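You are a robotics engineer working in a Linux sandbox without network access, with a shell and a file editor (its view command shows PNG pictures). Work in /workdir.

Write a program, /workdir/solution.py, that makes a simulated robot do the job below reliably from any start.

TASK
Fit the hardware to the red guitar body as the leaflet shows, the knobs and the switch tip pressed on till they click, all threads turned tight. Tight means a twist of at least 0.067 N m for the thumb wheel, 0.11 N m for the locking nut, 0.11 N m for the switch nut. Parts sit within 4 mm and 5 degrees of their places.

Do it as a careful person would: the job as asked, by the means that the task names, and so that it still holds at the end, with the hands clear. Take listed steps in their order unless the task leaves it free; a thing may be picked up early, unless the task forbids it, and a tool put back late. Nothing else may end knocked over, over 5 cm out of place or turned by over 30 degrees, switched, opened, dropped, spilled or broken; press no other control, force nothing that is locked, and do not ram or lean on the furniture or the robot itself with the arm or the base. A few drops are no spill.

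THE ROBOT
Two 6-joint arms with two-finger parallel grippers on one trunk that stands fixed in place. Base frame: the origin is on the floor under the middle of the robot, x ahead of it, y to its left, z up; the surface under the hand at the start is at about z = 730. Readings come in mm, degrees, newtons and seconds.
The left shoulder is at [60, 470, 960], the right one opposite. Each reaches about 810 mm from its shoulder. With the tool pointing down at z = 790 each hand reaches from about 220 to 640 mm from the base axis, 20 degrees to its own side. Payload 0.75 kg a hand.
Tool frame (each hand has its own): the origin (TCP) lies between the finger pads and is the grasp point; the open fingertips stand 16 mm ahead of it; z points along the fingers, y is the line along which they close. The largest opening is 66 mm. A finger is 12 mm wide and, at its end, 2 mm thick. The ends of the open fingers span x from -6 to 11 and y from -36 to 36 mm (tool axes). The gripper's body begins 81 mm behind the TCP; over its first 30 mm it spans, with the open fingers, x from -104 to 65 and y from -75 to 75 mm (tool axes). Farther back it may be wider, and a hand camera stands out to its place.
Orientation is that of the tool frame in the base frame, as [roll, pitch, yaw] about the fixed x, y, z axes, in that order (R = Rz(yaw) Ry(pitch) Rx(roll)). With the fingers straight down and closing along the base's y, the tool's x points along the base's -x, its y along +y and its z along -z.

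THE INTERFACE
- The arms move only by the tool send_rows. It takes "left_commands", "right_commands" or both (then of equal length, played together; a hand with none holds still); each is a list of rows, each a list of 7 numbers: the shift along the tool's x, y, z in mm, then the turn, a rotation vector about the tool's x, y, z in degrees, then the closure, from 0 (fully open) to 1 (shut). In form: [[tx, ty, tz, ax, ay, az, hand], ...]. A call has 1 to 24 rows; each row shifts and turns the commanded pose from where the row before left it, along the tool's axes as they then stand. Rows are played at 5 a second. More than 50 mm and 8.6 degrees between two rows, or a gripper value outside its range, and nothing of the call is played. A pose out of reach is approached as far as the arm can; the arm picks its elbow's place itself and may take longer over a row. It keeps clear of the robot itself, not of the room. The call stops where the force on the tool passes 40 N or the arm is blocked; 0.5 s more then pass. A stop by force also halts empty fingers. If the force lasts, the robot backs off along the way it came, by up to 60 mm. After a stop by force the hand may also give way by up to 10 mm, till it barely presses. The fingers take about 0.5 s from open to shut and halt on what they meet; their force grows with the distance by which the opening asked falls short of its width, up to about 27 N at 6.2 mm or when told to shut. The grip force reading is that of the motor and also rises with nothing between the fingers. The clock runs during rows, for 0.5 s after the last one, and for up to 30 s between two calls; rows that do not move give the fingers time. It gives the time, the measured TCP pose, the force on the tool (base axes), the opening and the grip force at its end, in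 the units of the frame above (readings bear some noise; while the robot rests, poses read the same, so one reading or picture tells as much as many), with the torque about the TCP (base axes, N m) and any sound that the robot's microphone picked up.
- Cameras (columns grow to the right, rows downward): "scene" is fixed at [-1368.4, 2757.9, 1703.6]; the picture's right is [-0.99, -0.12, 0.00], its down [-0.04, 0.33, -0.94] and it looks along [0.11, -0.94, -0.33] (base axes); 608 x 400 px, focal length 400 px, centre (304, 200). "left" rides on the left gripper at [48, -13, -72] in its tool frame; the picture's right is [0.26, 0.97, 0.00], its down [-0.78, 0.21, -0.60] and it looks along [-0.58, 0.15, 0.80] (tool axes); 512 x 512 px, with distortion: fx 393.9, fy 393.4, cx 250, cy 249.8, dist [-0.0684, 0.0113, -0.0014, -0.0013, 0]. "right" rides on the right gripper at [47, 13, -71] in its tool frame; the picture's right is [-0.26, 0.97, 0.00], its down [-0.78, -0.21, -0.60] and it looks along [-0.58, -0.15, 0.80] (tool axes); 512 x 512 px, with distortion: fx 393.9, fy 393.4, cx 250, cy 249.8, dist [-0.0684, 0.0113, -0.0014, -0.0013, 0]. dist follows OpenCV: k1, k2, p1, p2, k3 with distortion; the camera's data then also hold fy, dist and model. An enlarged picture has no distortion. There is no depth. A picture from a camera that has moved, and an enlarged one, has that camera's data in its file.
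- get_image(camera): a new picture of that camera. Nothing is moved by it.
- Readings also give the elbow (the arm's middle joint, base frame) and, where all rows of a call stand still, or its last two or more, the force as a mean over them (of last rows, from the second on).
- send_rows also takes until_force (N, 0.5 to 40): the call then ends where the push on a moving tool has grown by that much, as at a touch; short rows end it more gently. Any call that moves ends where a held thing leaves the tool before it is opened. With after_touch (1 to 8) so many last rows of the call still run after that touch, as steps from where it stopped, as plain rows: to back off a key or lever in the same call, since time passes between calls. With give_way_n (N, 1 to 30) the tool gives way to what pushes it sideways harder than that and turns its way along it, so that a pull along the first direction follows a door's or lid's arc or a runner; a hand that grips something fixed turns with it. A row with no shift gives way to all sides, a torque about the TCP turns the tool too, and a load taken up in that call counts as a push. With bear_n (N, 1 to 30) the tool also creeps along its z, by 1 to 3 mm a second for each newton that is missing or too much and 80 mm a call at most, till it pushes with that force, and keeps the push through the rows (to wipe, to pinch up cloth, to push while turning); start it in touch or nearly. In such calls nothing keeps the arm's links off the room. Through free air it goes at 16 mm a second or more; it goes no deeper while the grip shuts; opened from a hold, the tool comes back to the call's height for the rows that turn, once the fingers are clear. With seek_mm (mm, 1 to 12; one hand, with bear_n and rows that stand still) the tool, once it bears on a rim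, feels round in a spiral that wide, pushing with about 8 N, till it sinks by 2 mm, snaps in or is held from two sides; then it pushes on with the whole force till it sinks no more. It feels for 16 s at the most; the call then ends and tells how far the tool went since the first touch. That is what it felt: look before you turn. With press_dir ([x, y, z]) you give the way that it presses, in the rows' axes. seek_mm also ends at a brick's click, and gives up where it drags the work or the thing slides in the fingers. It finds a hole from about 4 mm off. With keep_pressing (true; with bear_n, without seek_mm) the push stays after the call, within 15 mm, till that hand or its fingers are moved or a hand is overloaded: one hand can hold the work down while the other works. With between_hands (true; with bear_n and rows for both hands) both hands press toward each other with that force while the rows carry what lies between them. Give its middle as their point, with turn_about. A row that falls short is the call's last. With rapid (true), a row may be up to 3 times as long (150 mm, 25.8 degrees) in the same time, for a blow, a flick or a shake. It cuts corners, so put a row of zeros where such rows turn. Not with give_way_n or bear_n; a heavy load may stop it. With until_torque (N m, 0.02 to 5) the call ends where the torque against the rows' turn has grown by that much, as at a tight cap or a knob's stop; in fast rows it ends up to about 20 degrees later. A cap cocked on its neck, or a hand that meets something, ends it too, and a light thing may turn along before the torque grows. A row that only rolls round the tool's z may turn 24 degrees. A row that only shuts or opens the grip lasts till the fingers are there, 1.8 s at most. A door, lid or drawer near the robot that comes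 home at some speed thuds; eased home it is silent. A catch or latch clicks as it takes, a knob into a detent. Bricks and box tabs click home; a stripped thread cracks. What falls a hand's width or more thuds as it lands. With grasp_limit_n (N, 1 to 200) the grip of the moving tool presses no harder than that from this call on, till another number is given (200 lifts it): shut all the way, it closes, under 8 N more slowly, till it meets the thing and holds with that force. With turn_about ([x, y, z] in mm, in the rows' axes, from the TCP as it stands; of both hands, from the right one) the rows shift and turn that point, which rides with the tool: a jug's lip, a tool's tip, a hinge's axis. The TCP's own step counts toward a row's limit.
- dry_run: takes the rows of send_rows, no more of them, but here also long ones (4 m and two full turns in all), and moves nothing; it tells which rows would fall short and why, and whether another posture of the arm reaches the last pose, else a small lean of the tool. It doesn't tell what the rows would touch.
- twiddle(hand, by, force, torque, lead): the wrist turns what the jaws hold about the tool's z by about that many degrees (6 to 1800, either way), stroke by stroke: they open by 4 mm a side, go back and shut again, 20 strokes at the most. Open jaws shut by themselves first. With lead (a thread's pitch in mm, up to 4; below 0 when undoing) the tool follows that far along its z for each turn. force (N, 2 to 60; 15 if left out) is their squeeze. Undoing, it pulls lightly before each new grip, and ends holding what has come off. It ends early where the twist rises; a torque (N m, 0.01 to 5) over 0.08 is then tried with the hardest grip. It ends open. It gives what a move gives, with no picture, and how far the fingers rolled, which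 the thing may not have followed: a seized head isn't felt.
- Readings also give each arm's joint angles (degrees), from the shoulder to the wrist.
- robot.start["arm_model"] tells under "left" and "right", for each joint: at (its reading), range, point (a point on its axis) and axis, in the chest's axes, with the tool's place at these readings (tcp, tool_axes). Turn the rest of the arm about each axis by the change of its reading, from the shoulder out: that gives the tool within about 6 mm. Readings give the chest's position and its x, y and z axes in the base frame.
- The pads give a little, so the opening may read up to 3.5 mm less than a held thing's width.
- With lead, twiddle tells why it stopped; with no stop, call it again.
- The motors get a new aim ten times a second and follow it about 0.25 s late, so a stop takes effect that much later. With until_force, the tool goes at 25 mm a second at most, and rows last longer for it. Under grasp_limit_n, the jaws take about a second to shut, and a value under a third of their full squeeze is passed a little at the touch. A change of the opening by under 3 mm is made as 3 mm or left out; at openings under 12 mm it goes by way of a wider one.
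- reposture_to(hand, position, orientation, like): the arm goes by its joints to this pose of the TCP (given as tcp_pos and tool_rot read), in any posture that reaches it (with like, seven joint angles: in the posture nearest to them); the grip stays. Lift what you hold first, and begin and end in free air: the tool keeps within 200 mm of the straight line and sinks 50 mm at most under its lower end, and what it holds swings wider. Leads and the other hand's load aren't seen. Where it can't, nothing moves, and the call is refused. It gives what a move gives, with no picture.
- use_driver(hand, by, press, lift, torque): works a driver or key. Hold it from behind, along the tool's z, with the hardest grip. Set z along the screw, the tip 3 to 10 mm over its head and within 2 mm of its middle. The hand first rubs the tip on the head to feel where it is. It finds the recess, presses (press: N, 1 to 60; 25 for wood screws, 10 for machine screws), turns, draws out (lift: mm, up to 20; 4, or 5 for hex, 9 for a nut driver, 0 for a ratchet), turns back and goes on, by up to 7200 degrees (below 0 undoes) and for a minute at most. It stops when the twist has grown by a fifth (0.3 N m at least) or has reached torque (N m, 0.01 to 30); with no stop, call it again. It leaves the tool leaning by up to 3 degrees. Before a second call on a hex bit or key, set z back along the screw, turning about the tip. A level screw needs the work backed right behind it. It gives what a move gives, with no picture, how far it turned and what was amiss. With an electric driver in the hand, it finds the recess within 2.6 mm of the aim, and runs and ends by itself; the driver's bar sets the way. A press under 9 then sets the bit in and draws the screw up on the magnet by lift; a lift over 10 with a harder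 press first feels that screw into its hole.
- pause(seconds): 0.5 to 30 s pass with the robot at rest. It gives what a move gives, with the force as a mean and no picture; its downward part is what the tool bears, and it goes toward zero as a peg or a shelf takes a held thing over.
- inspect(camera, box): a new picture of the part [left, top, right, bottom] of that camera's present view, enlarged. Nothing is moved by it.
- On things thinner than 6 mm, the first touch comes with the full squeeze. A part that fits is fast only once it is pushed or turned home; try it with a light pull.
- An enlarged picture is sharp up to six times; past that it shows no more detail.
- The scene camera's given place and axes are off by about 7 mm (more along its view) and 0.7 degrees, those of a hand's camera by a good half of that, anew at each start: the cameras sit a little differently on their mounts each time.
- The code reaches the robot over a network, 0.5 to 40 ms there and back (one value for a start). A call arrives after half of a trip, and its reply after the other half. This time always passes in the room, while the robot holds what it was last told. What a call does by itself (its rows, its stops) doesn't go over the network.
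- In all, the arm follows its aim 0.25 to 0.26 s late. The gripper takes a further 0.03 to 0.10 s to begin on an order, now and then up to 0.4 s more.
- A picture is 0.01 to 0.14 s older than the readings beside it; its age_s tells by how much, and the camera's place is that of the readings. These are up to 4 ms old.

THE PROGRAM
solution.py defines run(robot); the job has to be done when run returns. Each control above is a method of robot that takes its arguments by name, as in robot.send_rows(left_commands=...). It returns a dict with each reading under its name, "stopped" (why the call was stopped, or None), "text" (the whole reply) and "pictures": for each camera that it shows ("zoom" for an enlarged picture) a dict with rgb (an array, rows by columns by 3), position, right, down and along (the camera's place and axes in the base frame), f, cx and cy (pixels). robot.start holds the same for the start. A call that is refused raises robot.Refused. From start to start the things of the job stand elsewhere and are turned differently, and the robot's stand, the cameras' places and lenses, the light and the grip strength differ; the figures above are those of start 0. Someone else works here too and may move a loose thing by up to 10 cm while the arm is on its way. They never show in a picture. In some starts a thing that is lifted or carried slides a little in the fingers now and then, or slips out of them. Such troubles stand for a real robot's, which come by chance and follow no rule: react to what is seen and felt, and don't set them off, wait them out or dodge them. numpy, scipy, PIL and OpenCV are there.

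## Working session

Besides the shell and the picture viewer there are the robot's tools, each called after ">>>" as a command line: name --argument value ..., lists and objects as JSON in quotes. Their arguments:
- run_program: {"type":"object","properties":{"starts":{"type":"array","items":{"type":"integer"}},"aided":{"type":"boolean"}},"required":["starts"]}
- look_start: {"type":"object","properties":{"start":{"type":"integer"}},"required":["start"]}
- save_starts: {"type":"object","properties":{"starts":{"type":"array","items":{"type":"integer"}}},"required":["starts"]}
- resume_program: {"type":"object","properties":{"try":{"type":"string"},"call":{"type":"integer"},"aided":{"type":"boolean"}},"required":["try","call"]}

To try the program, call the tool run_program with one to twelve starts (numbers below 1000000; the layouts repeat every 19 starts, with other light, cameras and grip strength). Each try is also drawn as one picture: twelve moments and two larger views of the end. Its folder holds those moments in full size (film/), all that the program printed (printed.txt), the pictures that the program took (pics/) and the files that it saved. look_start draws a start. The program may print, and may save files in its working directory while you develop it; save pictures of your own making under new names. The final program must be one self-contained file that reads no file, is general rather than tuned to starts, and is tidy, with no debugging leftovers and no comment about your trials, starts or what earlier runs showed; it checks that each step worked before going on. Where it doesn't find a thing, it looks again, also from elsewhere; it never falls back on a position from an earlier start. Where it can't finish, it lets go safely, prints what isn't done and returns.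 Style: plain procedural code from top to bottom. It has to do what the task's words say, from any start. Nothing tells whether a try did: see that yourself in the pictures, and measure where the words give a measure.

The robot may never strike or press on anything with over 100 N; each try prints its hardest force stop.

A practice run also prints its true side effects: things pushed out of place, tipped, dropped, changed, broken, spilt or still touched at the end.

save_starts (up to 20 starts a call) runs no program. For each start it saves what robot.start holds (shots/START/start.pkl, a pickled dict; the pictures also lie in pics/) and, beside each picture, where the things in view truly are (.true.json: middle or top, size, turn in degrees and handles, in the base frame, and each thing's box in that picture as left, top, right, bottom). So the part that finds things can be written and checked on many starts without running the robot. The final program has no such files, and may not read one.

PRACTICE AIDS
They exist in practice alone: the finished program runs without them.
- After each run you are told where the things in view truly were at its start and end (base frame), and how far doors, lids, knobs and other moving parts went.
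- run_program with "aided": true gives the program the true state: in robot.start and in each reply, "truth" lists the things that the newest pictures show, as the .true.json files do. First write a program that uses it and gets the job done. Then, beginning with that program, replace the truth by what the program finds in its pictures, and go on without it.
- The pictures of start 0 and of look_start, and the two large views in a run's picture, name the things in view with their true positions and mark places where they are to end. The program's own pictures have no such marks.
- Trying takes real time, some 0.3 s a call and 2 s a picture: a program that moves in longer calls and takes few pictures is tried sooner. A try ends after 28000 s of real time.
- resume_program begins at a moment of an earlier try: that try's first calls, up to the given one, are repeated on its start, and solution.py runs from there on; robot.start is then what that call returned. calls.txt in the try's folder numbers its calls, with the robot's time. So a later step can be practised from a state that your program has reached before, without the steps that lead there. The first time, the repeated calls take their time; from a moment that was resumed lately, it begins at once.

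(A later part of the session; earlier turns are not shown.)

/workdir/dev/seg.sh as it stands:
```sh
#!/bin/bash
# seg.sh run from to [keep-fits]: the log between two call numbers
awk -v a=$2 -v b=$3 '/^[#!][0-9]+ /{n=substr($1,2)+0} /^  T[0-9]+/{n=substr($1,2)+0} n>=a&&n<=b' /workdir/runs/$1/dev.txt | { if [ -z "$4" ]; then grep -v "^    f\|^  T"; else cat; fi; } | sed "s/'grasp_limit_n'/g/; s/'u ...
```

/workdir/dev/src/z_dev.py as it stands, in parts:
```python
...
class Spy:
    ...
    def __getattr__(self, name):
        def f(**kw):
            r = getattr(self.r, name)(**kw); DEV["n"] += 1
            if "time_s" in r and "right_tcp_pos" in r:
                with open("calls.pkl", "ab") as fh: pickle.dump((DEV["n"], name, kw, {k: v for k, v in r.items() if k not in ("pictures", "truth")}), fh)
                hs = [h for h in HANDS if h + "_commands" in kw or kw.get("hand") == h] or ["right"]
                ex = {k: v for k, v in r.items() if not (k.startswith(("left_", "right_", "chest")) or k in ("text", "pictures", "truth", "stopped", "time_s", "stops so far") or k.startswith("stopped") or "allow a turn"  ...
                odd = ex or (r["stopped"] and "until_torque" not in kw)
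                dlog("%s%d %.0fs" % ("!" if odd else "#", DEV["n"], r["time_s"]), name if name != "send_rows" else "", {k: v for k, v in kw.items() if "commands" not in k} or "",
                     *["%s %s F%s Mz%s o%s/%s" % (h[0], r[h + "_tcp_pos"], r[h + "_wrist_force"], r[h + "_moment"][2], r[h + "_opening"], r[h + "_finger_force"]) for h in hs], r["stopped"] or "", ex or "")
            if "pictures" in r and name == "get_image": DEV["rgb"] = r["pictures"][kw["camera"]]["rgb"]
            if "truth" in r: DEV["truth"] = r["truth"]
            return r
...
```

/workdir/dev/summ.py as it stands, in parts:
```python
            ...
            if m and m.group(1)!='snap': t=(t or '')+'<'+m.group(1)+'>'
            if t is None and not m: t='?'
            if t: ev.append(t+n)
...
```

```bash
cd /workdir/dev; sed -i 's/k in ("text", "pictures", "truth", "stopped", "time_s", "stops so far")/k in ("text", "pictures", "truth", "stopped", "time_s", "stops so far", "head pan, tilt")/' src/z_dev.py; sed -i "s/            if t is None and not m: t='?'/            if t is None and not m and 'head pan' not in l: t='?'/" summ.py; python3 summ.py 053 | cut -c1-420; W=150 ./seg.sh 053_start27 485 520 1
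```

```text
053_start12 4:lnut[SLIP542 pull_tight-629 fasten-632 find+634 F645 seat-645 find+647 F661 R662 again+663 seat-664 find+666] 5:lnut FAIL[pick-742 again+744 find+746 pick-749 again+751 find+753 pick-756 again+758 find+760 pick-763 again+765 find+767 pick-770 again+772 find+774 pick-777 +25] 
053_start14 2:brg FAIL[SLIP291 pick-292 find-302] 
053_start18 prep[B52] 0:whl[pick-117 find+121] 12:vol[F959 pick-960 again+962 find+964 F967 pick-968 again+970 find+972] 
053_start19 3:tail[R316 pick-317 R323 pick-324 R330 pick-331] 4:lnut FAIL[run_down-485 fasten-488 find+499 SLIP508 pick-509 find+511 SLIP522 seat-522 find+524 SLIP536 seat-536 find+546 SLIP557 seat-557 find+561 SLIP572 +23] 
053_start20 5:lnut FAIL[pick-491 again+493 find+497 run_down-607 fasten-610 find+613 pick-619 find+621 pick-625 find+627 seat-724 seat-846 seat-969 seat-1087 seat-1207 seat-1321 +4] 
053_start23 16:tip FAIL[press+1248 press+1259 fasten-1259 pick-1264 find-1274] 
053_start24 6:opu[SLIP675 seat-675] 12:vol[F964 pick-965 again+967 find+969 pick-978 find+980] 
053_start26 prep[B56] 3:tail[pick-330] 
053_start27 5:lnut FAIL[pick-500 again+502 find+504 SLIP516 seat-516 find+520 SLIP531 seat-531 find+533 SLIP542 pick-543 find+545 SLIP558 pick-559 find+561 SLIP570 +25] 
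053_start28  
053_start32  
053_start35 7:cpu[pick-710] 
#485 781s r [392.0 2.2 815.3] F[-1.8 -2.3 -0.4] o27.8/0.0 
#486 782s r [392.4 3.5 817.5] F[2.1 3.7 0.3] o27.8/0.1 
#487 785s r [393.0 2.5 813.1] F[2.9 3.6 2.3] o27.8/0.0 
#488 787s r [392.5 2.8 812.8] F[-1.0 -0.1 4.2] o27.8/0.1 
#489 789s r [391.8 4.0 814.8] F[1.8 2.5 2.6] o27.8/0.1 
 settle 1.1 True 3 [-0.01 0.17 -0.06 -0.74 0.89 0.08] [391. 5. 815.] 580
#490 790s r [391.2 4.1 812.8] F[4.2 6.1 -2.0] o27.8/0.0 
#491 791s {g: 200} r [389.6 4.2 813.0] F[-1.3 -1.8 -0.2] o15.9/25.6 
#492 793s r [391.6 2.4 813.5] F[-7.6 -12.9 -1.1] o15.9/26.4 
= pull_tight right locking nut -> True calls 458-492 t=793 cpu 0.3
#493 794s r [391.7 2.4 813.5] F[0.5 -0.1 0.6] o15.9/26.1 
#494 794s {g: 200} r [391.4 2.6 813.6] F[0.3 0.3 -0.8] o28.8/0.1 
#495 797s r [390.9 1.5 855.8] F[0.1 0.4 -4.0] o28.8/0.1 
= fasten right locking nut -> True calls 399-495 t=797 cpu 0.8
#496 799s r [376.9 -16.7 884.2] F[3.0 6.2 3.8] o65.8/0.0 
 T497 [388.0 0.0 801.0] y-63.0 t1 |
 f0497 body 175 0.78 [-0.36 -0.56 0.46 -1.67 -1.15 -2.55] [358.6 -52.29 775.25] 11.2
 f0497 locking_nut 36 0.94 [-0.21 -0.3 0. -0.12 0.66 1.12] [389.16 1.52 791.96] 11.2
 f0497 locking_nut 36 0.94 [ 0. -0. -0. 0.28 0.93 0. ] [389.54 1.85 790.85] 11.2
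= in_place right locking nut -> True calls 495-497 t=799 cpu 0.1
= install locking nut -> True calls 376-497 t=799 cpu 1.6
== checkpoint i5 497
#498 804s r [505.6 -495.0 809.7] F[1.0 0.6 3.1] o38.9/0.0 
 T499 [537.0 -454.0 746.0] y-98.0 t0 |
 f0499 board 269 0.78 [ 0.21 -0.18 -0.06 0.83 0.35 -0.14] [ 567.44 -425.76 739.1 ] -8.8
 f0499 locking_nut 36 0.14 [ 0. -0. -0. -2.76 -1.5 -0. ] [ 492.39 -500.85 738.8 ] -3.9
 f0499 locking_nut 36 0.22 [ 0. 0. 0. 0.3 0.19 -0. ] [ 490.62 -513.07 738.8 ] -3.9
 f0499 locking_nut 36 0.11 [ 0. -0. -0. -0.31 -0.85 0. ] [ 499.91 -514.75 738.8 ] -3.9
 f0499 locking_nut 36 0.14 [ 0. -0. -0. -2.64 -1.46 -0.29] [ 492.52 -500.82 738.51] -3.9
 f0499 locking_nut 36 0.28 [ 0. 0. -0. 0.22 0.16 -0.02] [ 490.53 -513.09 738.78] -3.9
 f0499 locking_nut 36 0.11 [ 0. -0. -0. 0.12 -0.59 0.28] [ 500.36 -514.53 739.08] -3.9
#500 807s r [503.6 -496.6 852.7] F[0.1 -1.4 -5.0] o38.9/0.0 
= pick right locking nut -> False calls 497-500 t=807 cpu 0.2
#501 810s r [434.8 -445.2 907.6] F[2.1 0.6 3.5] o65.8/0.1 
 T502 [537.0 -454.0 746.0] y-98.0 t0 |
 f0502 board 1063 0.86 [-0.1 0.11 0.07 -0.67 -0.29 0.26] [ 566.73 -425.94 739.26] -8.8
 f0502 board 1073 0.42 [-0.45 0.39 -0.09 1.74 -1.64 0.06] [ 557.99 -481.61 739.06] -8.9
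 f0502 board 841 0.38 [ 4.54 0.84 -0.06 0.09 0.02 -1.2 ] [ 551.41 -529.5 737.8 ] -5.9
 f0502 board 1063 0.86 [-0.1 0.11 0.07 -0.67 -0.29 0.26] [ 566.73 -425.94 739.26] -8.8
 f0502 board 1063 0.86 [-0.11 0.11 3.07 -1.18 9.65 0.26] [ 566.73 -425.95 739.26] -8.8
 f0502 board 1059 0.14 [-2.46 -4.51 -2.32 5.48 0.3 6.25] [ 634.66 -435.89 745.25] -11.1
= find_again right board -> True calls 500-502 t=810 cpu 1.4
 [ 566.6 -426.02 739.24] -8.8 [0.13 0.04] 6
#503 815s r [416.5 -499.2 941.2] F[2.0 -0.2 3.0] o65.8/0.0 
 T504 [537.0 -454.0 746.0] y-98.0 t0 |
 f0504 locking_nut 0 0.00 [-0. 0. -0. 0. -0. 0.] [310.73 -13.38 797.14] 10.7
 f0504 locking_nut 36 0.22 [-0. 0.01 0. 4.55 1.81 0.26] [ 499.22 -498.76 739.72] -8.8
 f0504 locking_nut 36 1.00 [-0.01 -0.01 0. 1.93 -1.28 0.1 ] [ 536.88 -451.63 739.1 ] 0.0
 f0504 locking_nut 36 0.31 [ 0. 0. -0. 0.92 -1.53 0.05] [ 409.88 -502.87 739.05] 0.0
= find_part locking nut -> True calls 502-504 t=815 cpu 0.2
#505 818s r [539.4 -447.5 815.2] F[1.7 0.3 3.3] o38.9/0.0 
 T506 [537.0 -454.0 746.0] y-98.0 t0 |
 f0506 locking_nut 36 1.00 [-0. -0. -0. 0.16 0.03 0. ] [ 537.04 -451.59 739.1 ] 2.2
 f0506 locking_nut 36 1.00 [-0. -0. -0. 0.16 0.03 0. ] [ 537.04 -451.59 739.1 ] 2.2
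 f0506 locking_nut 36 0.50 [-0. -0. -0. 0.66 0.2 0. ] [ 543.76 -457.16 739.1 ] 2.2
 f0506 locking_nut 36 1.00 [-0. 0. -0. 0.01 0.09 0.42] [ 536.89 -451.54 739.52] 2.2
 f0506 locking_nut 36 1.00 [-0. 0. -0. 0.01 0.09 0.42] [ 536.89 -451.54 739.52] 2.2
 f0506 locking_nut 36 0.47 [-0. -0. -0. 0.33 0.48 0.9 ] [ 543.41 -456.9 740. ] 2.2
#507 820s r [538.4 -451.4 767.9] F[1.8 0.0 2.8] o38.9/0.1 
 settle 3.0 True 1 [-0.1 -0.3 -0.02 -0.25 1.55 -0.17] [ 538. -452. 768.] 479
 T508 [537.0 -454.0 746.0] y-98.0 t0 |
 f0508 locking_nut 36 1.00 [-0. -0. -0. 0.22 -0.38 0. ] [ 537.27 -451.96 739.1 ] 2.2
 f0508 locking_nut 36 1.00 [-0. 0. -0. 0.02 -0.32 0.37] [ 537.07 -451.9 739.47] 2.2
#509 823s r [539.0 -451.2 760.9] F[2.4 0.1 3.2] o38.9/0.2 
#510 825s r [538.4 -453.6 760.9] F[2.2 0.4 2.5] o38.9/0.0 
 settle 0.9 True 2 [-0.09 0.09 -0.01 0.06 -0.3 -0.18] [ 539. -452. 761.] 479
 T511 [537.0 -454.0 746.0] y-98.0 t0 |
 f0511 locking_nut 36 1.00 [-0. -0. -0. 0.21 0. 0. ] [ 537.47 -451.94 739.1 ] 2.2
 f0511 locking_nut 36 1.00 [-0. -0. 0. 0.06 0.04 0.25] [ 537.32 -451.91 739.35] 2.2
#512 826s r [538.5 -453.4 760.2] F[3.6 -0.3 0.9] o38.9/0.0 
#513 827s {g: 200} r [538.3 -454.1 760.2] F[-2.5 0.3 0.6] o16.1/25.8 
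#514 829s r [537.1 -455.4 793.2] F[-0.5 -0.2 -6.0] o15.9/26.1 
 T515 [535.0 -456.0 773.0] y-97.0 t1 |
 f0515 locking_nut 22 0.18 [-0.03 -0.02 0. -1.48 1.43 -0. ] [ 534.77 -452.29 772.09] 2.3
 f0515 locking_nut 23 1.00 [ 0.01 0.33 0. -0.75 -0.11 -5.18] [ 535.56 -453.77 766.9 ] 2.3
 f0515 locking_nut 23 1.00 [ 0.02 0.08 0. -0.51 -0.16 -1.56] [ 535.8 -453.8 766.52] 2.3
 f0515 locking_nut 23 0.26 [-0.01 0.05 -0. 1.63 0.52 0.02] [ 537.92 -453.1 776.1 ] 2.3
 f0515 locking_nut 23 1.00 [ 0.02 0.44 0. 3.16 -0.09 -5.06] [ 535.46 -453.75 767.02] 2.3
 f0515 locking_nut 23 1.00 [ 0.01 0.2 0. 3.41 -0.14 -1.45] [ 535.72 -453.78 766.63] 2.3
 f0515 locking_nut 23 1.00 [ 0.02 0.67 0. 2.94 -0.03 -8.73] [ 535.24 -453.7 767.35] 2.3
 f0515 locking_nut 24 0.25 [-0. 0.02 -0. -0.17 0.07 0.14] [ 540.14 -453.43 772.22] 2.3
 f0515 locking_nut 25 0.28 [ 0. 0.05 0. 1.46 -0.21 0.93] [ 541.76 -453.62 769. ] 2.3
 f0515 locking_nut 24 0.21 [-0.01 0.05 0. 1.05 0.5 -0.98] [ 541.34 -452.97 775.1 ] 2.3
 in tool [ 1.7 -0.1 26.24] [ -0.44 -0.12 -57.3 ]
= pick right locking nut -> True calls 504-515 t=829 cpu 0.4
!516 832s r [398.1 -194.1 896.6] F[0.4 -0.4 -0.2] o0.0/20.4 row 12 the held thing left the tool; the commanded pose is now the measured one 
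= seat right locking nut -> False calls 515-516 t=832 cpu 0.1
#517 836s r [337.6 -246.8 980.0] F[0.8 2.0 3.5] o66.0/0.0 
 T518 [414.0 -246.0 774.0] y-79.0 t91 |
 f0518 locking_nut 0 0.00 [-0. 0. -0. 0. -0. 0.] [310.73 -13.38 797.14] 10.7
 f0518 locking_nut 0 0.00 [ 0. -0. 0. 0. 0. 0.] [ 494.45 -499.85 739.47] -8.8
 f0518 locking_nut 36 0.61 [-0. -0. -0. 0.45 0.32 -0.01] [ 462.52 -251.65 729.99] -0.0
 f0518 locking_nut 36 0.42 [ 0. -0. -0. -0.52 -0.64 -0.05] [ 431.55 -269.11 729.95] -0.0
 f0518 locking_nut 36 0.64 [-0.01 0.02 0. 0.08 -0.29 -0.13] [ 408.15 -244.77 778.92] -0.0
 f0518 locking_nut 36 0.42 [-0.01 0. 0. -1.76 2.5 0.05] [ 295.31 -178.98 776.91] 0.0
 f0518 locking_nut 36 0.53 [ 0.01 0.01 -0. -0.05 -2.26 0.03] [ 510.01 -335.24 739.03] 0.0
#519 840s r [339.2 -220.4 979.5] F[1.3 -0.1 3.4] o66.0/0.1 
 T520 [388.0 0.0 801.0] y-63.0 t1 | [414.0 -246.0 774.0] y-79.0 t91 |
 f0520 locking_nut 36 0.39 [-0.02 0.02 0. 0.79 -0.13 -0.9 ] [311.55 -13.37 796.26] 10.7
 f0520 locking_nut 0 0.00 [ 0. -0. 0. 0. 0. 0.] [ 494.45 -499.85 739.47] -8.8
 f0520 locking_nut 36 0.44 [-0. -0.01 0. -2.06 2.01 0.1 ] [ 343.53 -221.42 777.94] 0.0
 f0520 locking_nut 36 0.42 [ 0.02 0.01 -0. 1.2 1.13 0.12] [304.79 -15.3 776.83] 0.0
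 f0520 locking_nut 36 0.69 [ 0. -0.01 -0. -0.24 -1.06 0.01] [ 408.36 -246.98 779.07] -0.0
 f0520 locking_nut 36 0.94 [ 0.03 -0.02 -0. 1.34 4.72 0.82] [391.93 15.3 779.12] -0.0
 f0520 locking_nut 36 0.61 [ 0.02 0.01 -0. 0.18 1.74 0.26] [312.77 -13.18 777.13] 0.0
= find_part locking nut -> True calls 516-520 t=840 cpu 0.6
```

```bash
cd /workdir/dev; W=130 ./seg.sh 053_start12 505 546 1 | grep -v "^ f.*board"; echo; W=130 ./seg.sh 053_start12 600 648 1 | cut -c1-110
```

```text
#505 806s r [390.8 1.6 820.6] F[1.5 1.2 2.1] o27.7/0.1 
 settle 1.1 True 1 [-0.01 -0.03 -0.09 0.53 -0.58 -1.23] [390. 2. 818.] 577
#506 807s r [390.9 1.6 822.6] F[-5.2 -7.3 -1.0] o27.7/0.1 
#507 808s {g: 200} r [391.2 1.4 822.9] F[5.1 8.1 4.9] o15.3/33.0 
#508 813s {ut: 0.1} r [388.0 4.4 821.7] F[1.3 2.6 0.0] o14.9/32.6 
#509 814s {ut: 0.04} r [388.1 4.4 821.7] F[4.9 7.7 0.4] o14.9/33.1 
#510 814s r [388.0 4.5 821.8] F[-7.7 -11.5 1.0] o14.9/32.4 
#511 816s r [388.0 4.5 821.8] F[1.4 2.1 -0.6] o27.9/0.0 
#512 819s r [388.6 4.9 823.1] F[3.5 6.2 0.5] o27.9/0.1 
#513 821s r [391.7 -0.6 818.8] F[0.2 1.3 2.5] o27.9/0.1 
#514 824s r [390.0 1.6 818.4] F[-0.5 -0.2 3.1] o27.9/0.1 
 settle 1.1 True 2 [ 0.08 0.06 0.22 -0.23 -0.92 0.21] [390. 2. 817.] 577
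#515 824s r [390.8 2.6 822.4] F[-7.4 -9.5 1.6] o27.9/0.0 
#516 825s {g: 200} r [392.0 1.7 822.8] F[-2.4 -4.1 1.8] o14.7/32.9 
#517 826s {ut: 0.1} r [398.4 -1.8 822.5] F[-1.6 -3.0 -0.4] o0.0/25.5 row 3 the held thing left the tool; the commanded pose is now
#518 827s r [398.4 -1.8 822.5] F[-2.4 -2.3 -0.2] o0.0/25.5 
#519 828s r [398.8 -1.9 822.6] F[-4.1 -6.6 0.0] o27.9/0.0 
#520 830s r [399.7 -0.6 825.1] F[0.6 0.8 1.2] o27.9/0.0 
#521 832s r [389.7 1.7 815.9] F[0.3 1.0 2.7] o27.9/0.0 
#522 834s r [390.2 1.4 819.2] F[-0.2 1.7 2.5] o27.9/0.0 
 settle 1.1 True 2 [-0.23 -0.15 -0.01 -0.14 -0.64 -0.68] [390. 2. 817.] 577
#523 834s r [390.9 1.7 822.1] F[-5.7 -7.6 0.0] o27.9/0.0 
#524 835s {g: 200} r [391.0 1.7 822.8] F[-4.4 -6.7 0.7] o14.9/33.4 
#525 840s {ut: 0.1} r [387.6 4.4 821.9] F[-6.0 -6.2 0.2] o14.9/32.7 
#526 841s {ut: 0.04} r [387.6 4.4 821.9] F[-7.6 -9.2 0.2] o14.9/32.8 
#527 841s r [387.6 4.5 821.9] F[-7.4 -11.7 0.0] o14.9/32.6 
#528 843s r [387.5 4.4 822.0] F[-5.0 -7.8 -0.9] o27.9/0.0 
#529 846s r [387.3 4.2 822.0] F[-1.7 -2.6 -1.1] o27.9/0.1 
#530 848s r [391.6 -0.8 817.1] F[0.1 0.5 2.1] o27.9/0.1 
#531 850s r [390.9 0.4 818.1] F[1.7 1.7 2.2] o27.9/0.0 
 settle 1.1 True 2 [ 0.1 -0.12 -0.18 0.09 0.53 -0.33] [390. 2. 816.] 577
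#532 851s r [391.6 1.5 822.1] F[-6.5 -10.0 -0.1] o27.9/0.1 
#533 852s {g: 200} r [391.5 1.9 822.3] F[-3.7 -4.8 0.1] o14.9/32.8 
#534 853s {ut: 0.1} r [397.4 -1.4 821.6] F[-4.8 -5.4 0.2] o0.0/25.7 row 3 the held thing left the tool; the commanded pose is now 
#535 854s r [397.4 -1.4 821.7] F[-3.9 -4.9 -0.3] o0.0/25.9 
#536 855s r [397.7 -1.8 821.9] F[-4.6 -6.0 -1.0] o27.9/0.0 
#537 856s r [397.6 -0.8 823.2] F[2.2 2.1 0.9] o27.9/0.0 
#538 858s r [391.3 0.5 816.6] F[0.3 1.5 2.8] o27.9/0.1 
 settle 1.1 True 1 [-0.22 -0.14 -0.29 0.47 0.62 1.08] [390. 2. 816.] 577
#539 859s r [391.4 0.3 817.5] F[-5.5 -8.3 0.3] o27.9/0.1 
#540 860s {g: 200} r [391.0 2.0 818.0] F[-2.6 -2.0 0.4] o14.5/33.7 
#541 862s {ut: 0.1} r [397.0 0.2 818.6] F[-3.4 -5.8 -0.9] o0.0/25.8 row 1 the held thing left the tool; the commanded pose is now 
= run_down right locking nut -> True calls 465-541 t=862 cpu 0.7
!542 863s r [397.0 0.1 818.7] F[-4.2 -6.4 -1.1] o0.0/26.4 row 1 the held thing left the tool; the commanded pose is now the measur
#543 864s r [396.9 0.0 818.8] F[-4.1 -5.8 -0.1] o27.9/0.1 
#544 866s r [409.2 -13.3 816.8] F[-2.4 -9.5 2.2] o27.5/0.1 
#545 868s r [392.9 5.8 823.3] F[2.2 5.4 14.7] o28.1/1.0 
 settle 1.1 False 1 [ 0.24 -0.51 -0.19 -2.21 -0.54 -5.85] [392. 5. 816.] 580
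#546 868s r [392.7 5.8 823.6] F[-2.8 -4.8 2.9] o27.9/0.3 

#600 953s r [395.5 4.6 827.5] F[-2.2 -3.7 -1.1] o0.0/25.8 
#601 954s r [396.2 5.1 828.5] F[-5.1 -8.0 -0.8] o27.9/0.1 
#602 955s r [395.7 5.0 827.6] F[1.1 1.9 0.3] o27.9/0.1 
#603 957s r [392.2 5.2 823.0] F[-3.1 -4.1 8.6] o28.1/0.3 
#604 959s r [391.4 3.8 812.5] F[-5.0 -6.7 2.9] o27.9/0.2 
#605 961s r [392.4 3.6 822.8] F[4.3 7.2 11.8] o28.1/0.7 
 settle 1.1 False 3 [-0.15 -0.24 -0.29 0.04 -0.51 -5.38] [392. 5. 816.] 580
#606 962s r [392.0 3.5 823.0] F[3.8 4.6 1.3] o27.9/0.1 
#607 963s {g: 200} r [393.1 1.9 825.2] F[-2.1 -2.7 -1.1] o0.0/25.9 
#608 965s r [394.8 2.8 828.3] F[-0.3 0.1 1.2] o0.0/25.4 
#609 966s r [394.4 2.3 828.2] F[-1.8 -0.8 -1.2] o0.0/25.7 
#610 966s r [394.2 1.9 828.3] F[-2.4 -3.3 -0.3] o27.9/0.0 
#611 967s r [394.6 3.2 830.3] F[-2.1 -3.2 0.1] o27.9/0.1 
#612 969s r [393.7 3.3 823.5] F[3.2 3.8 13.5] o28.3/0.7 
 settle 1.1 False 1 [-0.15 -0.04 -0.2 0.1 -1.85 -6.04] [392. 5. 816.] 580
#613 970s r [393.5 3.1 824.5] F[-5.4 -7.0 0.0] o27.9/0.2 
#614 971s {g: 200} r [393.5 4.1 824.6] F[4.5 7.5 0.1] o0.0/26.3 
#615 973s r [395.4 3.8 829.1] F[-1.3 -1.8 0.8] o0.0/25.8 
#616 974s r [395.9 4.8 833.4] F[-7.6 -10.4 -0.4] o0.0/25.8 
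#617 975s r [396.1 5.0 833.4] F[-1.9 -2.5 0.4] o27.9/0.1 
#618 976s r [395.8 4.8 831.4] F[2.9 4.8 0.5] o27.9/0.0 
#619 978s r [392.7 4.2 823.0] F[-3.9 -5.9 11.4] o28.3/0.9 
 settle 1.1 False 1 [-0.05 -0.13 -0.18 -0.6 -0.69 -5.56] [392. 5. 816.] 580
#620 979s r [392.5 4.3 823.1] F[-2.4 -1.7 1.3] o27.9/0.4 
#621 980s {g: 200} r [394.5 3.0 824.0] F[3.6 6.3 -0.1] o0.0/26.1 
#622 982s r [395.2 3.3 827.1] F[-1.8 -2.4 0.6] o0.0/26.1 
#623 983s r [395.0 3.0 828.2] F[0.7 0.3 -1.0] o0.0/25.1 
#624 984s r [394.9 3.0 829.5] F[-4.0 -6.2 0.3] o27.9/0.0 
#625 984s r [395.2 3.4 829.4] F[-4.3 -5.8 0.0] o27.9/0.0 
#626 986s r [394.3 3.9 823.9] F[1.8 2.3 12.7] o28.3/1.3 
 settle 1.1 False 1 [-0.05 -0.23 -0.08 -0.61 -2.32 -6.43] [392. 5. 816.] 580
#627 987s r [393.9 3.9 824.1] F[-1.1 -1.7 0.4] o27.9/0.1 
#628 988s {g: 200} r [386.4 8.2 824.7] F[5.2 11.0 3.4] o0.0/25.8 
#629 990s r [395.2 4.0 827.0] F[1.5 3.4 0.2] o0.0/25.7 
= pull_tight right locking nut -> False calls 541-629 t=990 cpu 0.7
#630 991s r [395.0 3.9 828.6] F[-6.2 -7.3 -1.3] o0.0/26.1 
#631 992s {g: 200} r [395.1 4.1 828.5] F[-0.2 0.2 -1.0] o29.0/0.0 
#632 995s r [394.8 3.1 868.6] F[1.5 3.0 -5.2] o29.0/0.2 
= fasten right locking nut -> False calls 465-632 t=995 cpu 1.5
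#633 998s r [322.8 -98.9 964.5] F[0.3 1.7 2.9] o65.9/0.0 
 T634 [384.0 0.0 801.0] y40.0 t1 |
 f0634 locking_nut 36 0.31 [ 0.01 0.01 -0. 4.61 -2.76 2.68] [396.32 0.46 802.17] 9.9
 f0634 locking_nut 0 0.00 [-0. 0. 0. 0. -0. 0.] [ 441.14 -457.68 739.04] 10.5
 f0634 locking_nut 36 0.86 [ 0.05 -0.03 -0. 0.44 -0.11 0.42] [391.79 9.78 779.52] -0.0
 f0634 locking_nut 36 0.56 [-0. 0. 0. 0.14 -0.75 -0.06] [308.99 -14.86 777.73] 0.0
 f0634 locking_nut 36 0.50 [-0. 0.01 0. 0.4 -0.85 -0.14] [300.25 -16.46 777.5 ] 0.0
 f0634 locking_nut 36 0.56 [-0.02 0. 0. 2.18 1.42 0.12] [366.52 -0.69 778.8 ] -0.0
 f0634 locking_nut 36 0.42 [-0. -0.01 -0. -0.12 2.83 0.25] [307.22 -41.28 778.01] -0.0
 f0634 locking_nut 36 0.31 [ 0.01 -0. -0. 0.21 0.46 0.08] [328.56 -40.65 778.18] -0.0
= find_part locking nut -> True calls 632-634 t=998 cpu 0.3
#635 1003s r [392.4 9.6 852.4] F[1.0 0.7 2.5] o39.1/0.0 
 T636 [384.0 0.0 801.0] y40.0 t1 |
 f0636 locking_nut 36 0.14 [-0. -0. -0. 1.52 1.95 0. ] [389.37 10.32 779.52] 115.3
 f0636 locking_nut 36 0.50 [-0. -0. 0. 0.01 -0.05 0. ] [380.12 6.48 779.52] 115.3
 f0636 locking_nut 36 0.33 [ 0. -0. 0. -0.94 0.8 0. ] [382.24 -4.64 779.52] 115.3
 f0636 locking_nut 36 0.14 [-0. -0. 0. 1.04 1.73 0.59] [389.78 9.97 780.12] 115.3
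 f0636 locking_nut 36 0.89 [-0. -0. -0. -6.24 -1.81 11.97] [384.39 1.59 791.5 ] 115.3
 f0636 locking_nut 36 0.39 [ 0. 0. 0. -0.17 0.64 -3.08] [382.05 -3.88 776.44] 115.3
#637 1005s r [384.8 -0.8 821.3] F[-1.5 -1.6 1.3] o39.1/0.0 
 settle 3.0 True 1 [ 0.1 0.18 -0.22 0.73 0.15 0.85] [385. 1. 821.] 562
 T638 [384.0 0.0 801.0] y40.0 t1 |
 f0638 locking_nut 36 0.83 [-0. -0.02 -0. 0.8 0.01 0. ] [384.04 2.3 791.5 ] 115.3
 f0638 locking_nut 36 0.83 [-0. -0. -0. -0.27 0.29 1.52] [384.25 1.22 793.02] 115.3
#639 1007s r [384.4 0.8 816.1] F[0.0 1.3 2.9] o39.1/0.0 
 settle 0.9 True 1 [ 0.31 0.08 -0.11 -0.32 -0.18 -0.81] [384. 2. 814.] 561
 T640 [384.0 0.0 801.0] y40.0 t1 |
 f0640 locking_nut 36 0.69 [-0.01 -0.01 -0. -0.05 -0.43 0. ] [384.46 2.44 791.5 ] 115.3
 f0640 locking_nut 36 0.86 [-0. 0. -0. -1.29 0.05 1.77] [384.55 1.12 793.27] 115.3
#641 1008s r [383.8 -0.2 815.3] F[-7.5 -8.6 0.7] o39.1/0.1 
#642 1009s {g: 200} r [384.2 -0.2 815.3] F[2.7 2.9 5.0] o15.8/33.2 
#643 1011s r [375.7 -5.5 821.9] F[-0.3 0.2 -23.3] o15.8/33.2 
 T644 [375.0 -6.0 806.0] y40.0 t2 |
 f0644 locking_nut 22 0.95 [-0.06 -0.22 -0. -0.85 0.13 0.01] [375.21 -6.12 799.92] 116.1
 in tool [ 3.87 0.13 20.54] [ -7.57 0.03 -56.8 ]
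= pick right locking nut -> True calls 634-644 t=1011 cpu 0.3
!645 1012s r [378.4 -12.1 832.0] F[-0.6 -1.8 0.7] o0.0/26.3 row 5 the force on the tool passed its limit at 40
= seat right locking nut -> False calls 644-645 t=1012 cpu 0.1
#646 1016s r [312.2 -108.1 963.8] F[-1.8 -1.8 1.7] o65.5/0.0 
 T647 [375.0 -14.0 801.0] y40.0 t1 |
 f0647 locking_nut 36 0.25 [ 0.01 -0. 0. -1.2 -2.39 -3.62] [390.62 -0.17 795.78] 9.9
 f0647 locking_nut 0 0.00 [-0. 0. 0. 0. -0. 0.] [ 441.14 -457.68 739.04] 10.5
 f0647 locking_nut 36 0.94 [ 0.04 -0.03 -0. 0.77 0.2 0.47] [382.72 -4.09 779.43] -0.0
 f0647 locking_nut 36 0.53 [ 0. 0. 0. 1.25 -0.6 0.02] [300.7 -28.89 777.65] 0.0
 f0647 locking_nut 36 0.47 [-0.01 -0. -0. 0.53 0.77 -0. ] [382.48 -56.02 778.96] -0.0
 f0647 locking_nut 36 0.22 [ 0. 0. 0. 1.13 -0.39 0. ] [302.08 -58.68 777.67] 0.0
= find_part locking nut -> True calls 645-647 t=1016 cpu 0.2
#648 1020s r [382.4 -1.8 849.1] F[0.6 2.4 3.9] o25.4/0.0 
```

```bash
cd /workdir/dev; W=120 ./seg.sh 053_start19 432 512 1 | grep -v "^ f.*board" | awk '/^ f/{c++; if(c>2) next} !/^ f/{c=0} {print}' | cut -c1-105
```

```text
#432 704s r [391.1 -8.3 821.5] F[-5.0 -5.8 -3.6] o15.9/33.4 
#433 705s r [391.1 -8.3 821.5] F[-3.0 -4.3 -0.8] o27.8/0.0 
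#434 708s r [391.0 -9.0 820.0] F[6.6 9.3 -0.9] o27.8/0.1 
#435 709s {g: 200} r [389.9 -7.8 819.8] F[-0.1 -1.0 -0.3] o16.1/32.8 
#436 713s {ut: 0.1} r [388.7 -9.3 819.2] F[-3.1 -4.6 -0.3] o16.1/33.0 
#437 714s {ut: 0.04} r [388.7 -9.3 819.2] F[-4.5 -5.0 0.2] o16.1/32.6 
#438 714s r [388.6 -9.4 819.1] F[3.1 4.6 0.1] o16.1/32.8 
#439 716s r [388.7 -9.4 819.2] F[-3.7 -5.4 -0.2] o28.1/0.1 
#440 719s r [388.3 -10.4 817.3] F[3.1 5.8 -1.0] o28.1/0.0 
#441 721s r [389.7 -7.6 820.9] F[0.4 -0.5 2.4] o28.1/0.1 
 settle 1.1 True 1 [-0.09 0.05 -0.18 -0.79 0.19 -0.84] [392. 1. 820.] 576
#442 722s r [389.0 -8.9 818.7] F[6.9 9.8 -1.5] o28.1/0.2 
#443 723s {g: 200} r [387.8 -8.3 817.8] F[-0.8 -1.7 0.4] o16.1/33.1 
#444 728s {ut: 0.1} r [387.0 -9.0 817.2] F[-7.9 -10.7 -2.5] o16.1/33.5 
#445 729s {ut: 0.04} r [387.0 -9.0 817.2] F[-7.8 -11.6 -0.3] o16.1/33.3 
#446 730s r [387.0 -9.1 817.2] F[0.8 1.6 0.0] o16.1/33.1 
#447 731s r [386.8 -8.9 817.2] F[0.8 2.8 0.5] o28.1/0.0 
#448 734s r [387.2 -10.1 815.8] F[0.3 2.0 -1.3] o28.1/0.0 
#449 736s r [390.1 -9.6 816.5] F[-7.4 -10.7 0.1] o28.1/0.1 
#450 738s r [390.6 -4.8 822.2] F[0.9 1.1 1.8] o28.1/0.1 
#451 741s r [389.5 -7.5 818.9] F[0.6 0.4 3.2] o28.1/0.1 
 settle 1.1 True 3 [-0.08 -0.35 -0.01 -0.96 -0.01 0.44] [392. 1. 820.] 576
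#452 742s r [389.2 -8.2 818.2] F[-4.3 -5.3 -0.6] o28.1/0.0 
#453 742s {g: 200} r [388.2 -7.6 818.7] F[0.9 1.6 0.2] o15.9/33.1 
#454 746s {ut: 0.1} r [387.2 -6.7 818.1] F[-3.9 -4.5 0.1] o15.9/32.6 
#455 746s {ut: 0.04} r [387.3 -6.7 818.0] F[-3.8 -4.9 0.0] o15.9/33.3 
#456 747s r [387.3 -6.7 818.1] F[-7.3 -10.3 -0.3] o15.9/32.8 
#457 749s r [387.3 -6.8 818.1] F[-3.9 -4.0 0.1] o27.8/0.0 
#458 752s r [387.3 -7.3 817.2] F[-1.0 -2.2 -1.6] o27.8/0.2 
#459 754s r [389.9 -7.5 817.9] F[1.0 2.0 2.0] o27.8/0.1 
 settle 1.1 True 1 [-0.18 -0.34 -0.09 -0.62 0.15 0.73] [392. 1. 819.] 576
#460 755s r [389.2 -8.2 817.6] F[-5.6 -7.0 -0.7] o27.8/0.1 
#461 756s {g: 200} r [389.1 -7.0 819.0] F[5.9 9.3 3.3] o15.9/32.7 
#462 759s {ut: 0.1} r [387.3 -6.2 818.1] F[1.7 3.5 0.3] o15.9/32.8 
#463 760s {ut: 0.04} r [387.4 -6.2 818.1] F[3.3 5.6 0.3] o15.9/33.6 
#464 761s r [387.4 -6.1 818.2] F[-7.4 -10.9 0.3] o15.9/32.8 
#465 763s r [387.4 -6.1 818.2] F[-3.5 -3.8 -0.2] o27.8/0.0 
#466 766s r [387.3 -6.6 817.9] F[-0.8 -1.8 0.0] o27.8/0.1 
#467 768s r [390.9 -7.3 819.2] F[0.5 2.0 3.3] o27.8/0.1 
 settle 1.1 True 1 [ 0.11 0.08 -0.07 0.4 0.45 -1.35] [392. 1. 818.] 576
#468 769s r [391.1 -7.2 819.7] F[-5.2 -8.0 -0.9] o27.8/0.1 
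#469 770s {g: 200} r [390.6 -6.8 819.8] F[-3.5 -7.3 -0.7] o15.4/33.1 
#470 772s {ut: 0.1} r [397.8 -13.4 819.5] F[2.1 -1.6 -0.1] o0.0/25.3 row 4 the held thing left the tool; 
#471 772s r [397.9 -13.2 819.6] F[-4.0 -4.5 -0.5] o0.0/25.5 
#472 774s r [398.8 -13.9 819.7] F[-0.2 1.1 0.6] o28.1/0.1 
#473 775s r [399.6 -13.4 818.5] F[3.4 3.8 -4.1] o28.5/1.9 
#474 777s r [389.3 -8.0 815.5] F[0.9 1.9 2.5] o28.1/0.1 
#475 779s r [390.2 -6.2 817.1] F[0.1 2.1 2.6] o28.1/0.1 
 settle 1.1 True 2 [ 0.02 -0.13 0.19 0.18 -0.86 0.57] [392. 1. 818.] 576
#476 780s r [390.1 -5.7 818.6] F[-6.3 -8.8 -0.4] o28.1/0.1 
#477 781s {g: 200} r [390.8 -6.5 818.5] F[7.0 9.3 5.7] o15.0/33.0 
#478 783s {ut: 0.1} r [397.8 -10.3 818.9] F[-3.8 -5.0 -1.0] o0.0/25.6 row 3 the held thing left the tool;
#479 783s r [397.9 -10.3 818.9] F[-2.7 -5.0 -0.2] o0.0/25.8 
#480 785s r [398.3 -10.3 819.2] F[-3.4 -5.8 0.3] o28.1/0.0 
#481 786s r [397.9 -9.9 819.2] F[-3.7 -5.0 0.2] o28.1/0.2 
#482 788s r [390.3 -8.6 814.7] F[1.5 2.5 2.6] o28.1/0.1 
#483 791s r [390.6 -6.6 819.2] F[0.1 1.0 3.5] o28.1/0.1 
 settle 1.1 True 2 [ 0.12 -0.19 0.2 0.43 -0.31 -1.66] [392. 1. 818.] 576
#484 792s r [390.6 -6.4 820.8] F[-5.2 -8.1 -0.7] o28.1/0.0 
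#485 793s {g: 200} r [394.9 -6.5 821.3] F[3.4 2.3 0.4] o0.0/26.4 
= run_down right locking nut -> False calls 429-485 t=793 cpu 0.5
#486 793s r [395.0 -6.0 822.4] F[-5.6 -8.6 -0.4] o0.0/25.8 
#487 795s {g: 200} r [395.0 -6.0 822.6] F[1.2 2.2 0.7] o29.0/0.1 
#488 797s r [394.8 -7.1 865.5] F[2.0 1.6 -4.4] o29.0/0.0 
= fasten right locking nut -> False calls 429-488 t=797 cpu 0.6
#489 802s r [319.9 -102.9 986.6] F[4.3 6.0 -0.8] o66.0/0.1 
#490 804s r [322.4 -103.5 962.5] F[0.0 0.3 2.7] o66.0/0.1 
 T491 [381.0 -4.0 802.0] y-62.0 t1 |
 f0491 locking_nut 36 0.25 [ 0.01 0. -0. 0.94 -1.72 -0.67] [394.99 -0.4 799.22] 10.0
 f0491 locking_nut 0 0.00 [-0. 0. -0. -0. 0. 0.] [ 446.26 -475.2 739.19] 11.5
#492 808s r [343.7 -87.6 956.0] F[0.0 0.8 3.6] o66.0/0.0 
 T493 [381.0 -4.0 802.0] y-62.0 t1 |
 f0493 locking_nut 36 0.19 [ 0. 0.01 -0. 3.23 -0.97 0.8 ] [397.09 0.73 800.73] 10.0
 f0493 locking_nut 0 0.00 [-0. 0. -0. -0. 0. 0.] [ 446.26 -475.2 739.19] 11.5
#494 813s r [332.9 -77.8 959.7] F[0.2 -0.1 2.3] o66.0/0.1 
 T495 [381.0 -4.0 802.0] y-62.0 t1 |
 f0495 locking_nut 36 0.25 [ 0. 0. 0. 0.25 -0.53 0.17] [394.09 0.65 800.05] 10.0
 f0495 locking_nut 0 0.00 [-0. 0. -0. -0. 0. 0.] [ 446.26 -475.2 739.19] 11.5
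#496 817s r [387.8 -74.8 931.3] F[0.2 0.1 2.9] o66.0/0.0 
 T497 [381.0 -4.0 802.0] y-62.0 t1 |
 f0497 locking_nut 36 0.17 [0. 0.01 0. 2.13 0.09 1.19] [395.81 1.58 801.11] 10.0
 f0497 locking_nut 0 0.00 [-0. 0. -0. -0. 0. 0.] [ 446.26 -475.2 739.19] 11.5
#498 821s r [276.6 -133.4 981.1] F[0.7 0.6 2.4] o66.0/0.0 
 T499 [381.0 -4.0 802.0] y-62.0 t1 |
 f0499 locking_nut 36 0.39 [-0. 0.02 0. 2.52 -0.15 2.62] [396.21 1.41 802.54] 10.0
 f0499 locking_nut 0 0.00 [-0. 0. -0. -0. 0. 0.] [ 446.26 -475.2 739.19] 11.5
= find_part locking nut -> True calls 488-499 t=821 cpu 1.2
#500 826s r [392.7 -0.3 848.3] F[1.0 1.5 2.1] o39.1/0.1 
 T501 [381.0 -4.0 802.0] y-62.0 t1 |
 f0501 locking_nut 36 0.22 [ 0. -0. 0. 0.41 -2.27 0. ] [398.1 9.84 779.99] 114.9
 f0501 locking_nut 36 0.58 [-0. 0. 0. 1.2 1.71 -0. ] [388.46 -2.59 779.99] 114.9
#502 828s r [384.8 -7.8 822.7] F[-0.2 -0.4 2.2] o39.1/0.1 
 settle 3.0 True 1 [ 0.07 0.12 0.25 -0.33 -1.62 -0.78] [386. -1. 823.] 560
 T503 [381.0 -4.0 802.0] y-62.0 t1 |
 f0503 locking_nut 36 0.69 [-0. -0.01 -0. 0.61 -0.48 0. ] [386.3 0.35 793.47] 114.9
 f0503 locking_nut 36 0.81 [-0. -0. -0. -0.7 -0.05 1.95] [386.47 -1.02 795.42] 114.9
#504 830s r [383.6 -7.1 815.3] F[1.2 1.6 3.1] o39.1/0.0 
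 settle 0.9 True 1 [ 0.13 0.04 -0.12 -0.77 -0.38 -0.31] [387. -0. 816.] 560
 T505 [381.0 -4.0 802.0] y-62.0 t1 |
 f0505 locking_nut 36 0.67 [-0. -0.01 -0. 0.03 -0.04 0. ] [386.33 0.39 793.47] 114.9
 f0505 locking_nut 36 0.83 [-0. -0. -0. -1.42 0.52 2.15] [386.43 -1.17 795.62] 114.9
#506 831s r [383.2 -7.5 815.8] F[-7.1 -8.7 1.0] o39.1/0.1 
#507 832s {g: 200} r [383.0 -7.4 815.8] F[-7.1 -8.1 1.3] o15.6/32.7 
!508 835s r [385.6 -8.6 851.8] F[-1.8 -2.3 -1.5] o0.0/26.0 row 8 the held thing left the tool; the comman
 T509 [375.0 -7.0 802.0] y-63.0 t1 |
 in tool [ 4.69 0. 20.97] [ -8.83 0.25 -56.61]
= pick right locking nut -> False calls 499-509 t=835 cpu 0.3
#510 839s r [317.3 -106.2 959.6] F[0.6 1.1 2.4] o65.8/0.1 
 T511 [375.0 -7.0 802.0] y-63.0 t1 |
 f0511 locking_nut 36 0.22 [-0. 0.01 0. 0.61 -0.17 -0.24] [394.39 1.07 799.64] 10.0
 f0511 locking_nut 0 0.00 [-0. 0. -0. -0. 0. 0.] [ 446.26 -475.2 739.19] 11.5
= find_part locking nut -> True calls 509-511 t=839 cpu 0.3
#512 844s r [385.5 -0.4 852.7] F[1.5 1.9 2.9] o24.8/0.0 
```

```bash
cd /workdir/dev; cat t11.py; python3 t11.py 053 | cut -c1-260; python3 t11.py 050 | cut -c1-260
```

```text
from off import *
import sys
for d in sorted(glob.glob('../runs/%s*'%sys.argv[1])):
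    row=[];lags=[]
    for i in range(17):
        try: W,A,P,n,r=pickle.load(open(d+'/ck_i%d.pkl'%i,'rb'))
        except: break
        b=W['body']['pose']; lags.append(np.r_[A['right']['lag'],A['left']['lag']])
        if i in (0,2,4,6,9,11,12,13,14,16): row.append('%d:%.0f,%.0f,%.1f(%.0f)'%(i,b[0,3],b[1,3],heading(b),apply(b,body_outline()[:,:3])[:,0].min()))
    print(d[8:],*row); print('   ',np.abs(np.array(lags)[:13]).max(0))
053_start12 0:361,-49,9.3(192) 2:359,-50,9.5(191) 4:359,-50,9.7(191)
    [0.19 0.39 0.76 0.25 0.24 0.72 0.38 0.81 0.96 0.77 0.52 0.52]
053_start14 0:361,-49,10.9(191) 2:360,-50,11.0(190)
    [0.16 0.46 0.26 0.24 0.17 0.65 0.2  0.17 0.5  0.5  0.37 0.42]
053_start18 0:360,-51,8.0(193) 2:360,-52,8.1(193) 4:360,-51,8.0(193) 6:357,-53,8.9(188) 9:357,-54,9.0(188) 11:357,-54,9.0(189) 12:356,-54,8.6(188) 13:356,-53,8.8(188) 14:356,-53,8.8(188) 16:356,-54,8.8(188)
    [0.21 0.41 0.58 0.81 0.32 1.26 0.65 0.33 0.52 0.86 0.58 1.77]
053_start19 0:361,-51,9.5(193) 2:361,-51,9.4(193) 4:361,-51,9.6(192)
    [0.24 0.48 0.72 0.27 0.59 0.72 0.45 0.63 0.54 0.87 0.55 0.79]
053_start20 0:362,-50,15.9(187) 2:357,-55,16.6(182) 4:357,-55,16.6(182)
    [0.18 0.38 0.54 0.6  0.17 0.56 0.31 0.29 0.76 0.63 0.82 0.73]
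053_start23 0:363,-49,12.8(191) 2:362,-50,12.9(190) 4:362,-49,12.9(190) 6:360,-51,13.5(187) 9:360,-51,13.6(187) 11:360,-51,13.6(188) 12:360,-52,13.6(187) 13:359,-51,13.7(187) 14:359,-52,13.6(187) 16:360,-52,13.6(187)
    [0.29 0.68 1.15 0.67 1.35 1.31 0.32 0.63 1.07 0.94 1.   0.6 ]
053_start24 0:359,-48,11.9(188) 2:359,-49,11.9(188) 4:359,-49,12.0(188) 6:357,-50,12.8(185) 9:357,-50,12.7(185) 11:357,-50,12.9(185) 12:357,-50,12.8(185) 13:356,-51,12.7(184) 14:356,-51,12.6(184) 16:356,-51,12.6(184)
    [0.43 0.34 0.39 0.71 0.5  0.81 0.19 0.38 0.68 0.71 0.99 0.44]
053_start26 0:363,-50,15.3(188) 2:360,-52,15.7(185) 4:360,-52,15.7(185) 6:358,-53,16.4(182) 9:358,-53,16.2(182) 11:357,-54,16.4(182) 12:357,-54,16.2(182) 13:357,-54,16.1(182) 14:357,-53,16.2(182) 16:357,-53,16.2(182)
    [0.41 0.69 1.09 0.78 0.91 1.82 0.41 0.65 0.82 0.57 0.55 0.65]
053_start27 0:360,-51,10.7(190) 2:359,-51,10.8(189) 4:360,-51,10.8(190)
    [0.36 0.52 0.9  0.23 0.39 1.26 0.08 0.25 0.46 0.32 0.27 0.22]
053_start28 0:363,-49,14.0(190) 2:363,-50,14.0(190) 4:363,-50,14.1(190) 6:360,-51,15.0(186) 9:359,-52,14.8(185) 11:359,-52,15.0(185) 12:359,-52,14.9(185) 13:359,-52,15.0(185) 14:359,-52,14.9(185) 16:359,-51,15.0(185)
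    [0.36 0.89 0.43 0.82 0.31 1.16 0.39 0.89 1.31 0.6  1.31 0.8 ]
053_start32 0:364,-50,15.5(189) 2:363,-51,15.5(188) 4:363,-51,15.6(189) 6:361,-52,16.2(185) 9:360,-53,16.2(184) 11:360,-53,16.4(184) 12:360,-53,16.3(184) 13:360,-51,16.2(185) 14:360,-51,16.1(185) 16:360,-51,16.1(185)
    [0.48 0.41 0.9  0.49 0.75 1.39 0.42 0.23 0.8  0.66 1.02 0.62]
053_start35 0:359,-50,9.6(191) 2:359,-50,9.6(190) 4:359,-50,9.9(190) 6:357,-50,10.2(188) 9:357,-51,10.2(188) 11:357,-51,10.1(188) 12:357,-50,10.1(187) 13:357,-50,10.1(187) 14:357,-50,10.1(188) 16:357,-50,10.0(188)
    [0.7  0.41 0.66 0.74 0.49 1.85 0.11 0.3  0.38 0.73 0.58 0.42]
050_start0 0:359,-51,7.5(193) 2:359,-52,7.5(192) 4:359,-52,7.5(192) 6:359,-52,7.5(192) 9:358,-52,7.5(191) 11:358,-53,7.7(191) 12:357,-53,7.9(190) 13:358,-53,7.4(192) 14:358,-52,7.7(192) 16:358,-52,7.5(192)
    [0.46 0.72 0.56 0.51 0.39 1.46 0.09 0.42 0.41 0.46 0.21 0.17]
050_start1 0:361,-51,8.9(193) 2:360,-53,9.1(191) 4:359,-53,9.1(191) 6:355,-55,10.3(185) 9:356,-54,10.2(186) 11:356,-54,10.2(186) 12:356,-55,10.5(186) 13:355,-56,10.3(186) 14:355,-56,10.2(185) 16:355,-56,10.4(185)
    [0.53 0.36 0.74 0.74 0.57 1.78 0.3  0.28 0.39 0.77 0.35 0.68]
050_start10 0:363,-51,11.6(192) 2:361,-51,12.1(190) 4:361,-52,12.2(190) 6:360,-53,12.5(188) 9:359,-53,12.6(188) 11:359,-53,12.6(187) 12:359,-53,12.5(187) 13:359,-53,12.7(187) 14:359,-53,12.5(188) 16:359,-52,12.6(188)
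    [0.2  0.7  1.44 0.76 1.22 1.75 0.67 0.78 0.81 0.88 0.47 1.28]
050_start11 0:360,-50,9.3(192) 2:360,-50,9.3(192) 4:360,-50,9.4(192) 6:357,-51,10.1(188) 9:357,-51,10.0(188) 11:358,-51,10.1(189) 12:357,-51,10.2(188) 13:357,-51,10.1(188) 14:357,-52,10.0(188) 16:357,-51,10.0(188)
    [0.85 1.22 1.55 0.81 0.92 1.44 0.24 0.39 0.52 0.43 0.36 0.25]
050_start12 0:362,-51,9.8(193) 2:361,-52,10.0(191) 4:360,-52,10.3(191) 6:356,-54,11.3(186) 9:357,-54,11.2(186) 11:356,-55,11.5(185) 12:355,-55,11.1(185) 13:356,-54,11.0(186) 14:356,-54,11.0(186) 16:356,-54,11.0(186)
    [0.63 0.58 0.99 0.48 0.77 1.51 0.67 0.55 0.55 0.68 0.45 0.41]
050_start14 0:363,-51,12.4(191) 2:362,-51,12.4(191) 4:363,-52,12.4(191) 6:360,-53,13.1(188) 9:360,-53,13.0(187) 11:359,-53,13.3(187) 12:358,-53,12.8(186) 13:359,-52,12.9(187) 14:359,-52,12.9(187) 16:359,-53,12.8(187)
    [0.49 0.48 0.72 0.92 0.43 1.69 0.42 0.15 0.39 0.84 0.48 1.01]
050_start15 0:361,-49,9.2(192) 2:361,-50,9.2(192) 4:361,-50,9.4(192) 6:359,-50,9.9(190) 9:359,-49,9.8(190) 11:359,-50,9.9(190) 12:359,-49,9.7(190) 13:359,-49,9.8(190) 14:358,-49,9.8(189) 16:359,-50,9.7(190)
    [0.54 0.29 0.49 1.02 0.48 2.06 0.67 1.37 1.27 1.08 0.57 1.37]
050_start17 0:363,-51,9.7(195) 2:363,-51,9.7(194) 4:363,-52,9.8(194) 6:361,-52,10.6(191) 9:360,-53,10.5(190) 11:360,-53,10.6(190) 12:359,-53,10.6(190) 13:360,-53,10.7(190) 14:360,-53,10.6(191) 16:361,-52,10.7(191)
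    [0.39 1.39 2.63 0.54 0.9  1.29 0.36 0.3  0.79 0.51 0.67 0.28]
050_start18 0:362,-51,8.7(194) 2:361,-51,8.9(193) 4:361,-52,8.8(193) 6:357,-54,10.0(188) 9:357,-54,10.0(188) 11:356,-55,10.1(187) 12:356,-55,10.0(187) 13:356,-54,10.0(187) 14:356,-55,10.0(187) 16:356,-54,10.1(187)
    [1.   0.91 0.94 1.3  1.42 2.54 0.69 0.34 0.34 0.91 0.28 1.02]
050_start2 0:363,-50,13.7(190) 2:362,-50,13.7(190) 4:363,-50,13.7(190) 6:361,-51,14.2(188) 9:360,-51,14.1(186) 11:360,-52,14.3(186) 12:359,-52,14.1(186) 13:360,-51,14.0(187) 14:360,-51,14.0(187) 16:360,-50,14.1(187)
    [0.4  0.58 1.16 0.66 0.92 0.85 0.55 0.25 0.48 1.24 0.61 1.05]
050_start3 0:363,-50,9.9(194) 2:362,-51,10.2(192) 4:362,-51,10.1(192) 6:360,-52,10.6(190) 9:360,-52,10.6(191) 11:360,-52,10.7(190) 12:359,-52,10.4(190) 13:359,-53,10.4(189) 14:359,-53,10.4(189) 16:359,-52,10.4(189)
    [0.42 0.49 1.13 0.92 0.91 2.21 0.26 0.25 0.31 1.1  0.26 0.66]
050_start6 0:362,-51,11.1(192) 2:361,-53,11.4(190) 4:361,-53,11.5(190) 6:359,-53,11.8(188) 9:359,-53,11.8(188) 11:359,-53,11.8(188) 12:359,-54,11.9(187) 13:358,-54,11.8(187) 14:358,-55,11.8(187) 16:359,-54,11.8(188)
    [0.38 0.38 0.27 0.47 0.56 1.31 0.15 0.21 0.31 0.72 0.33 0.33]
```

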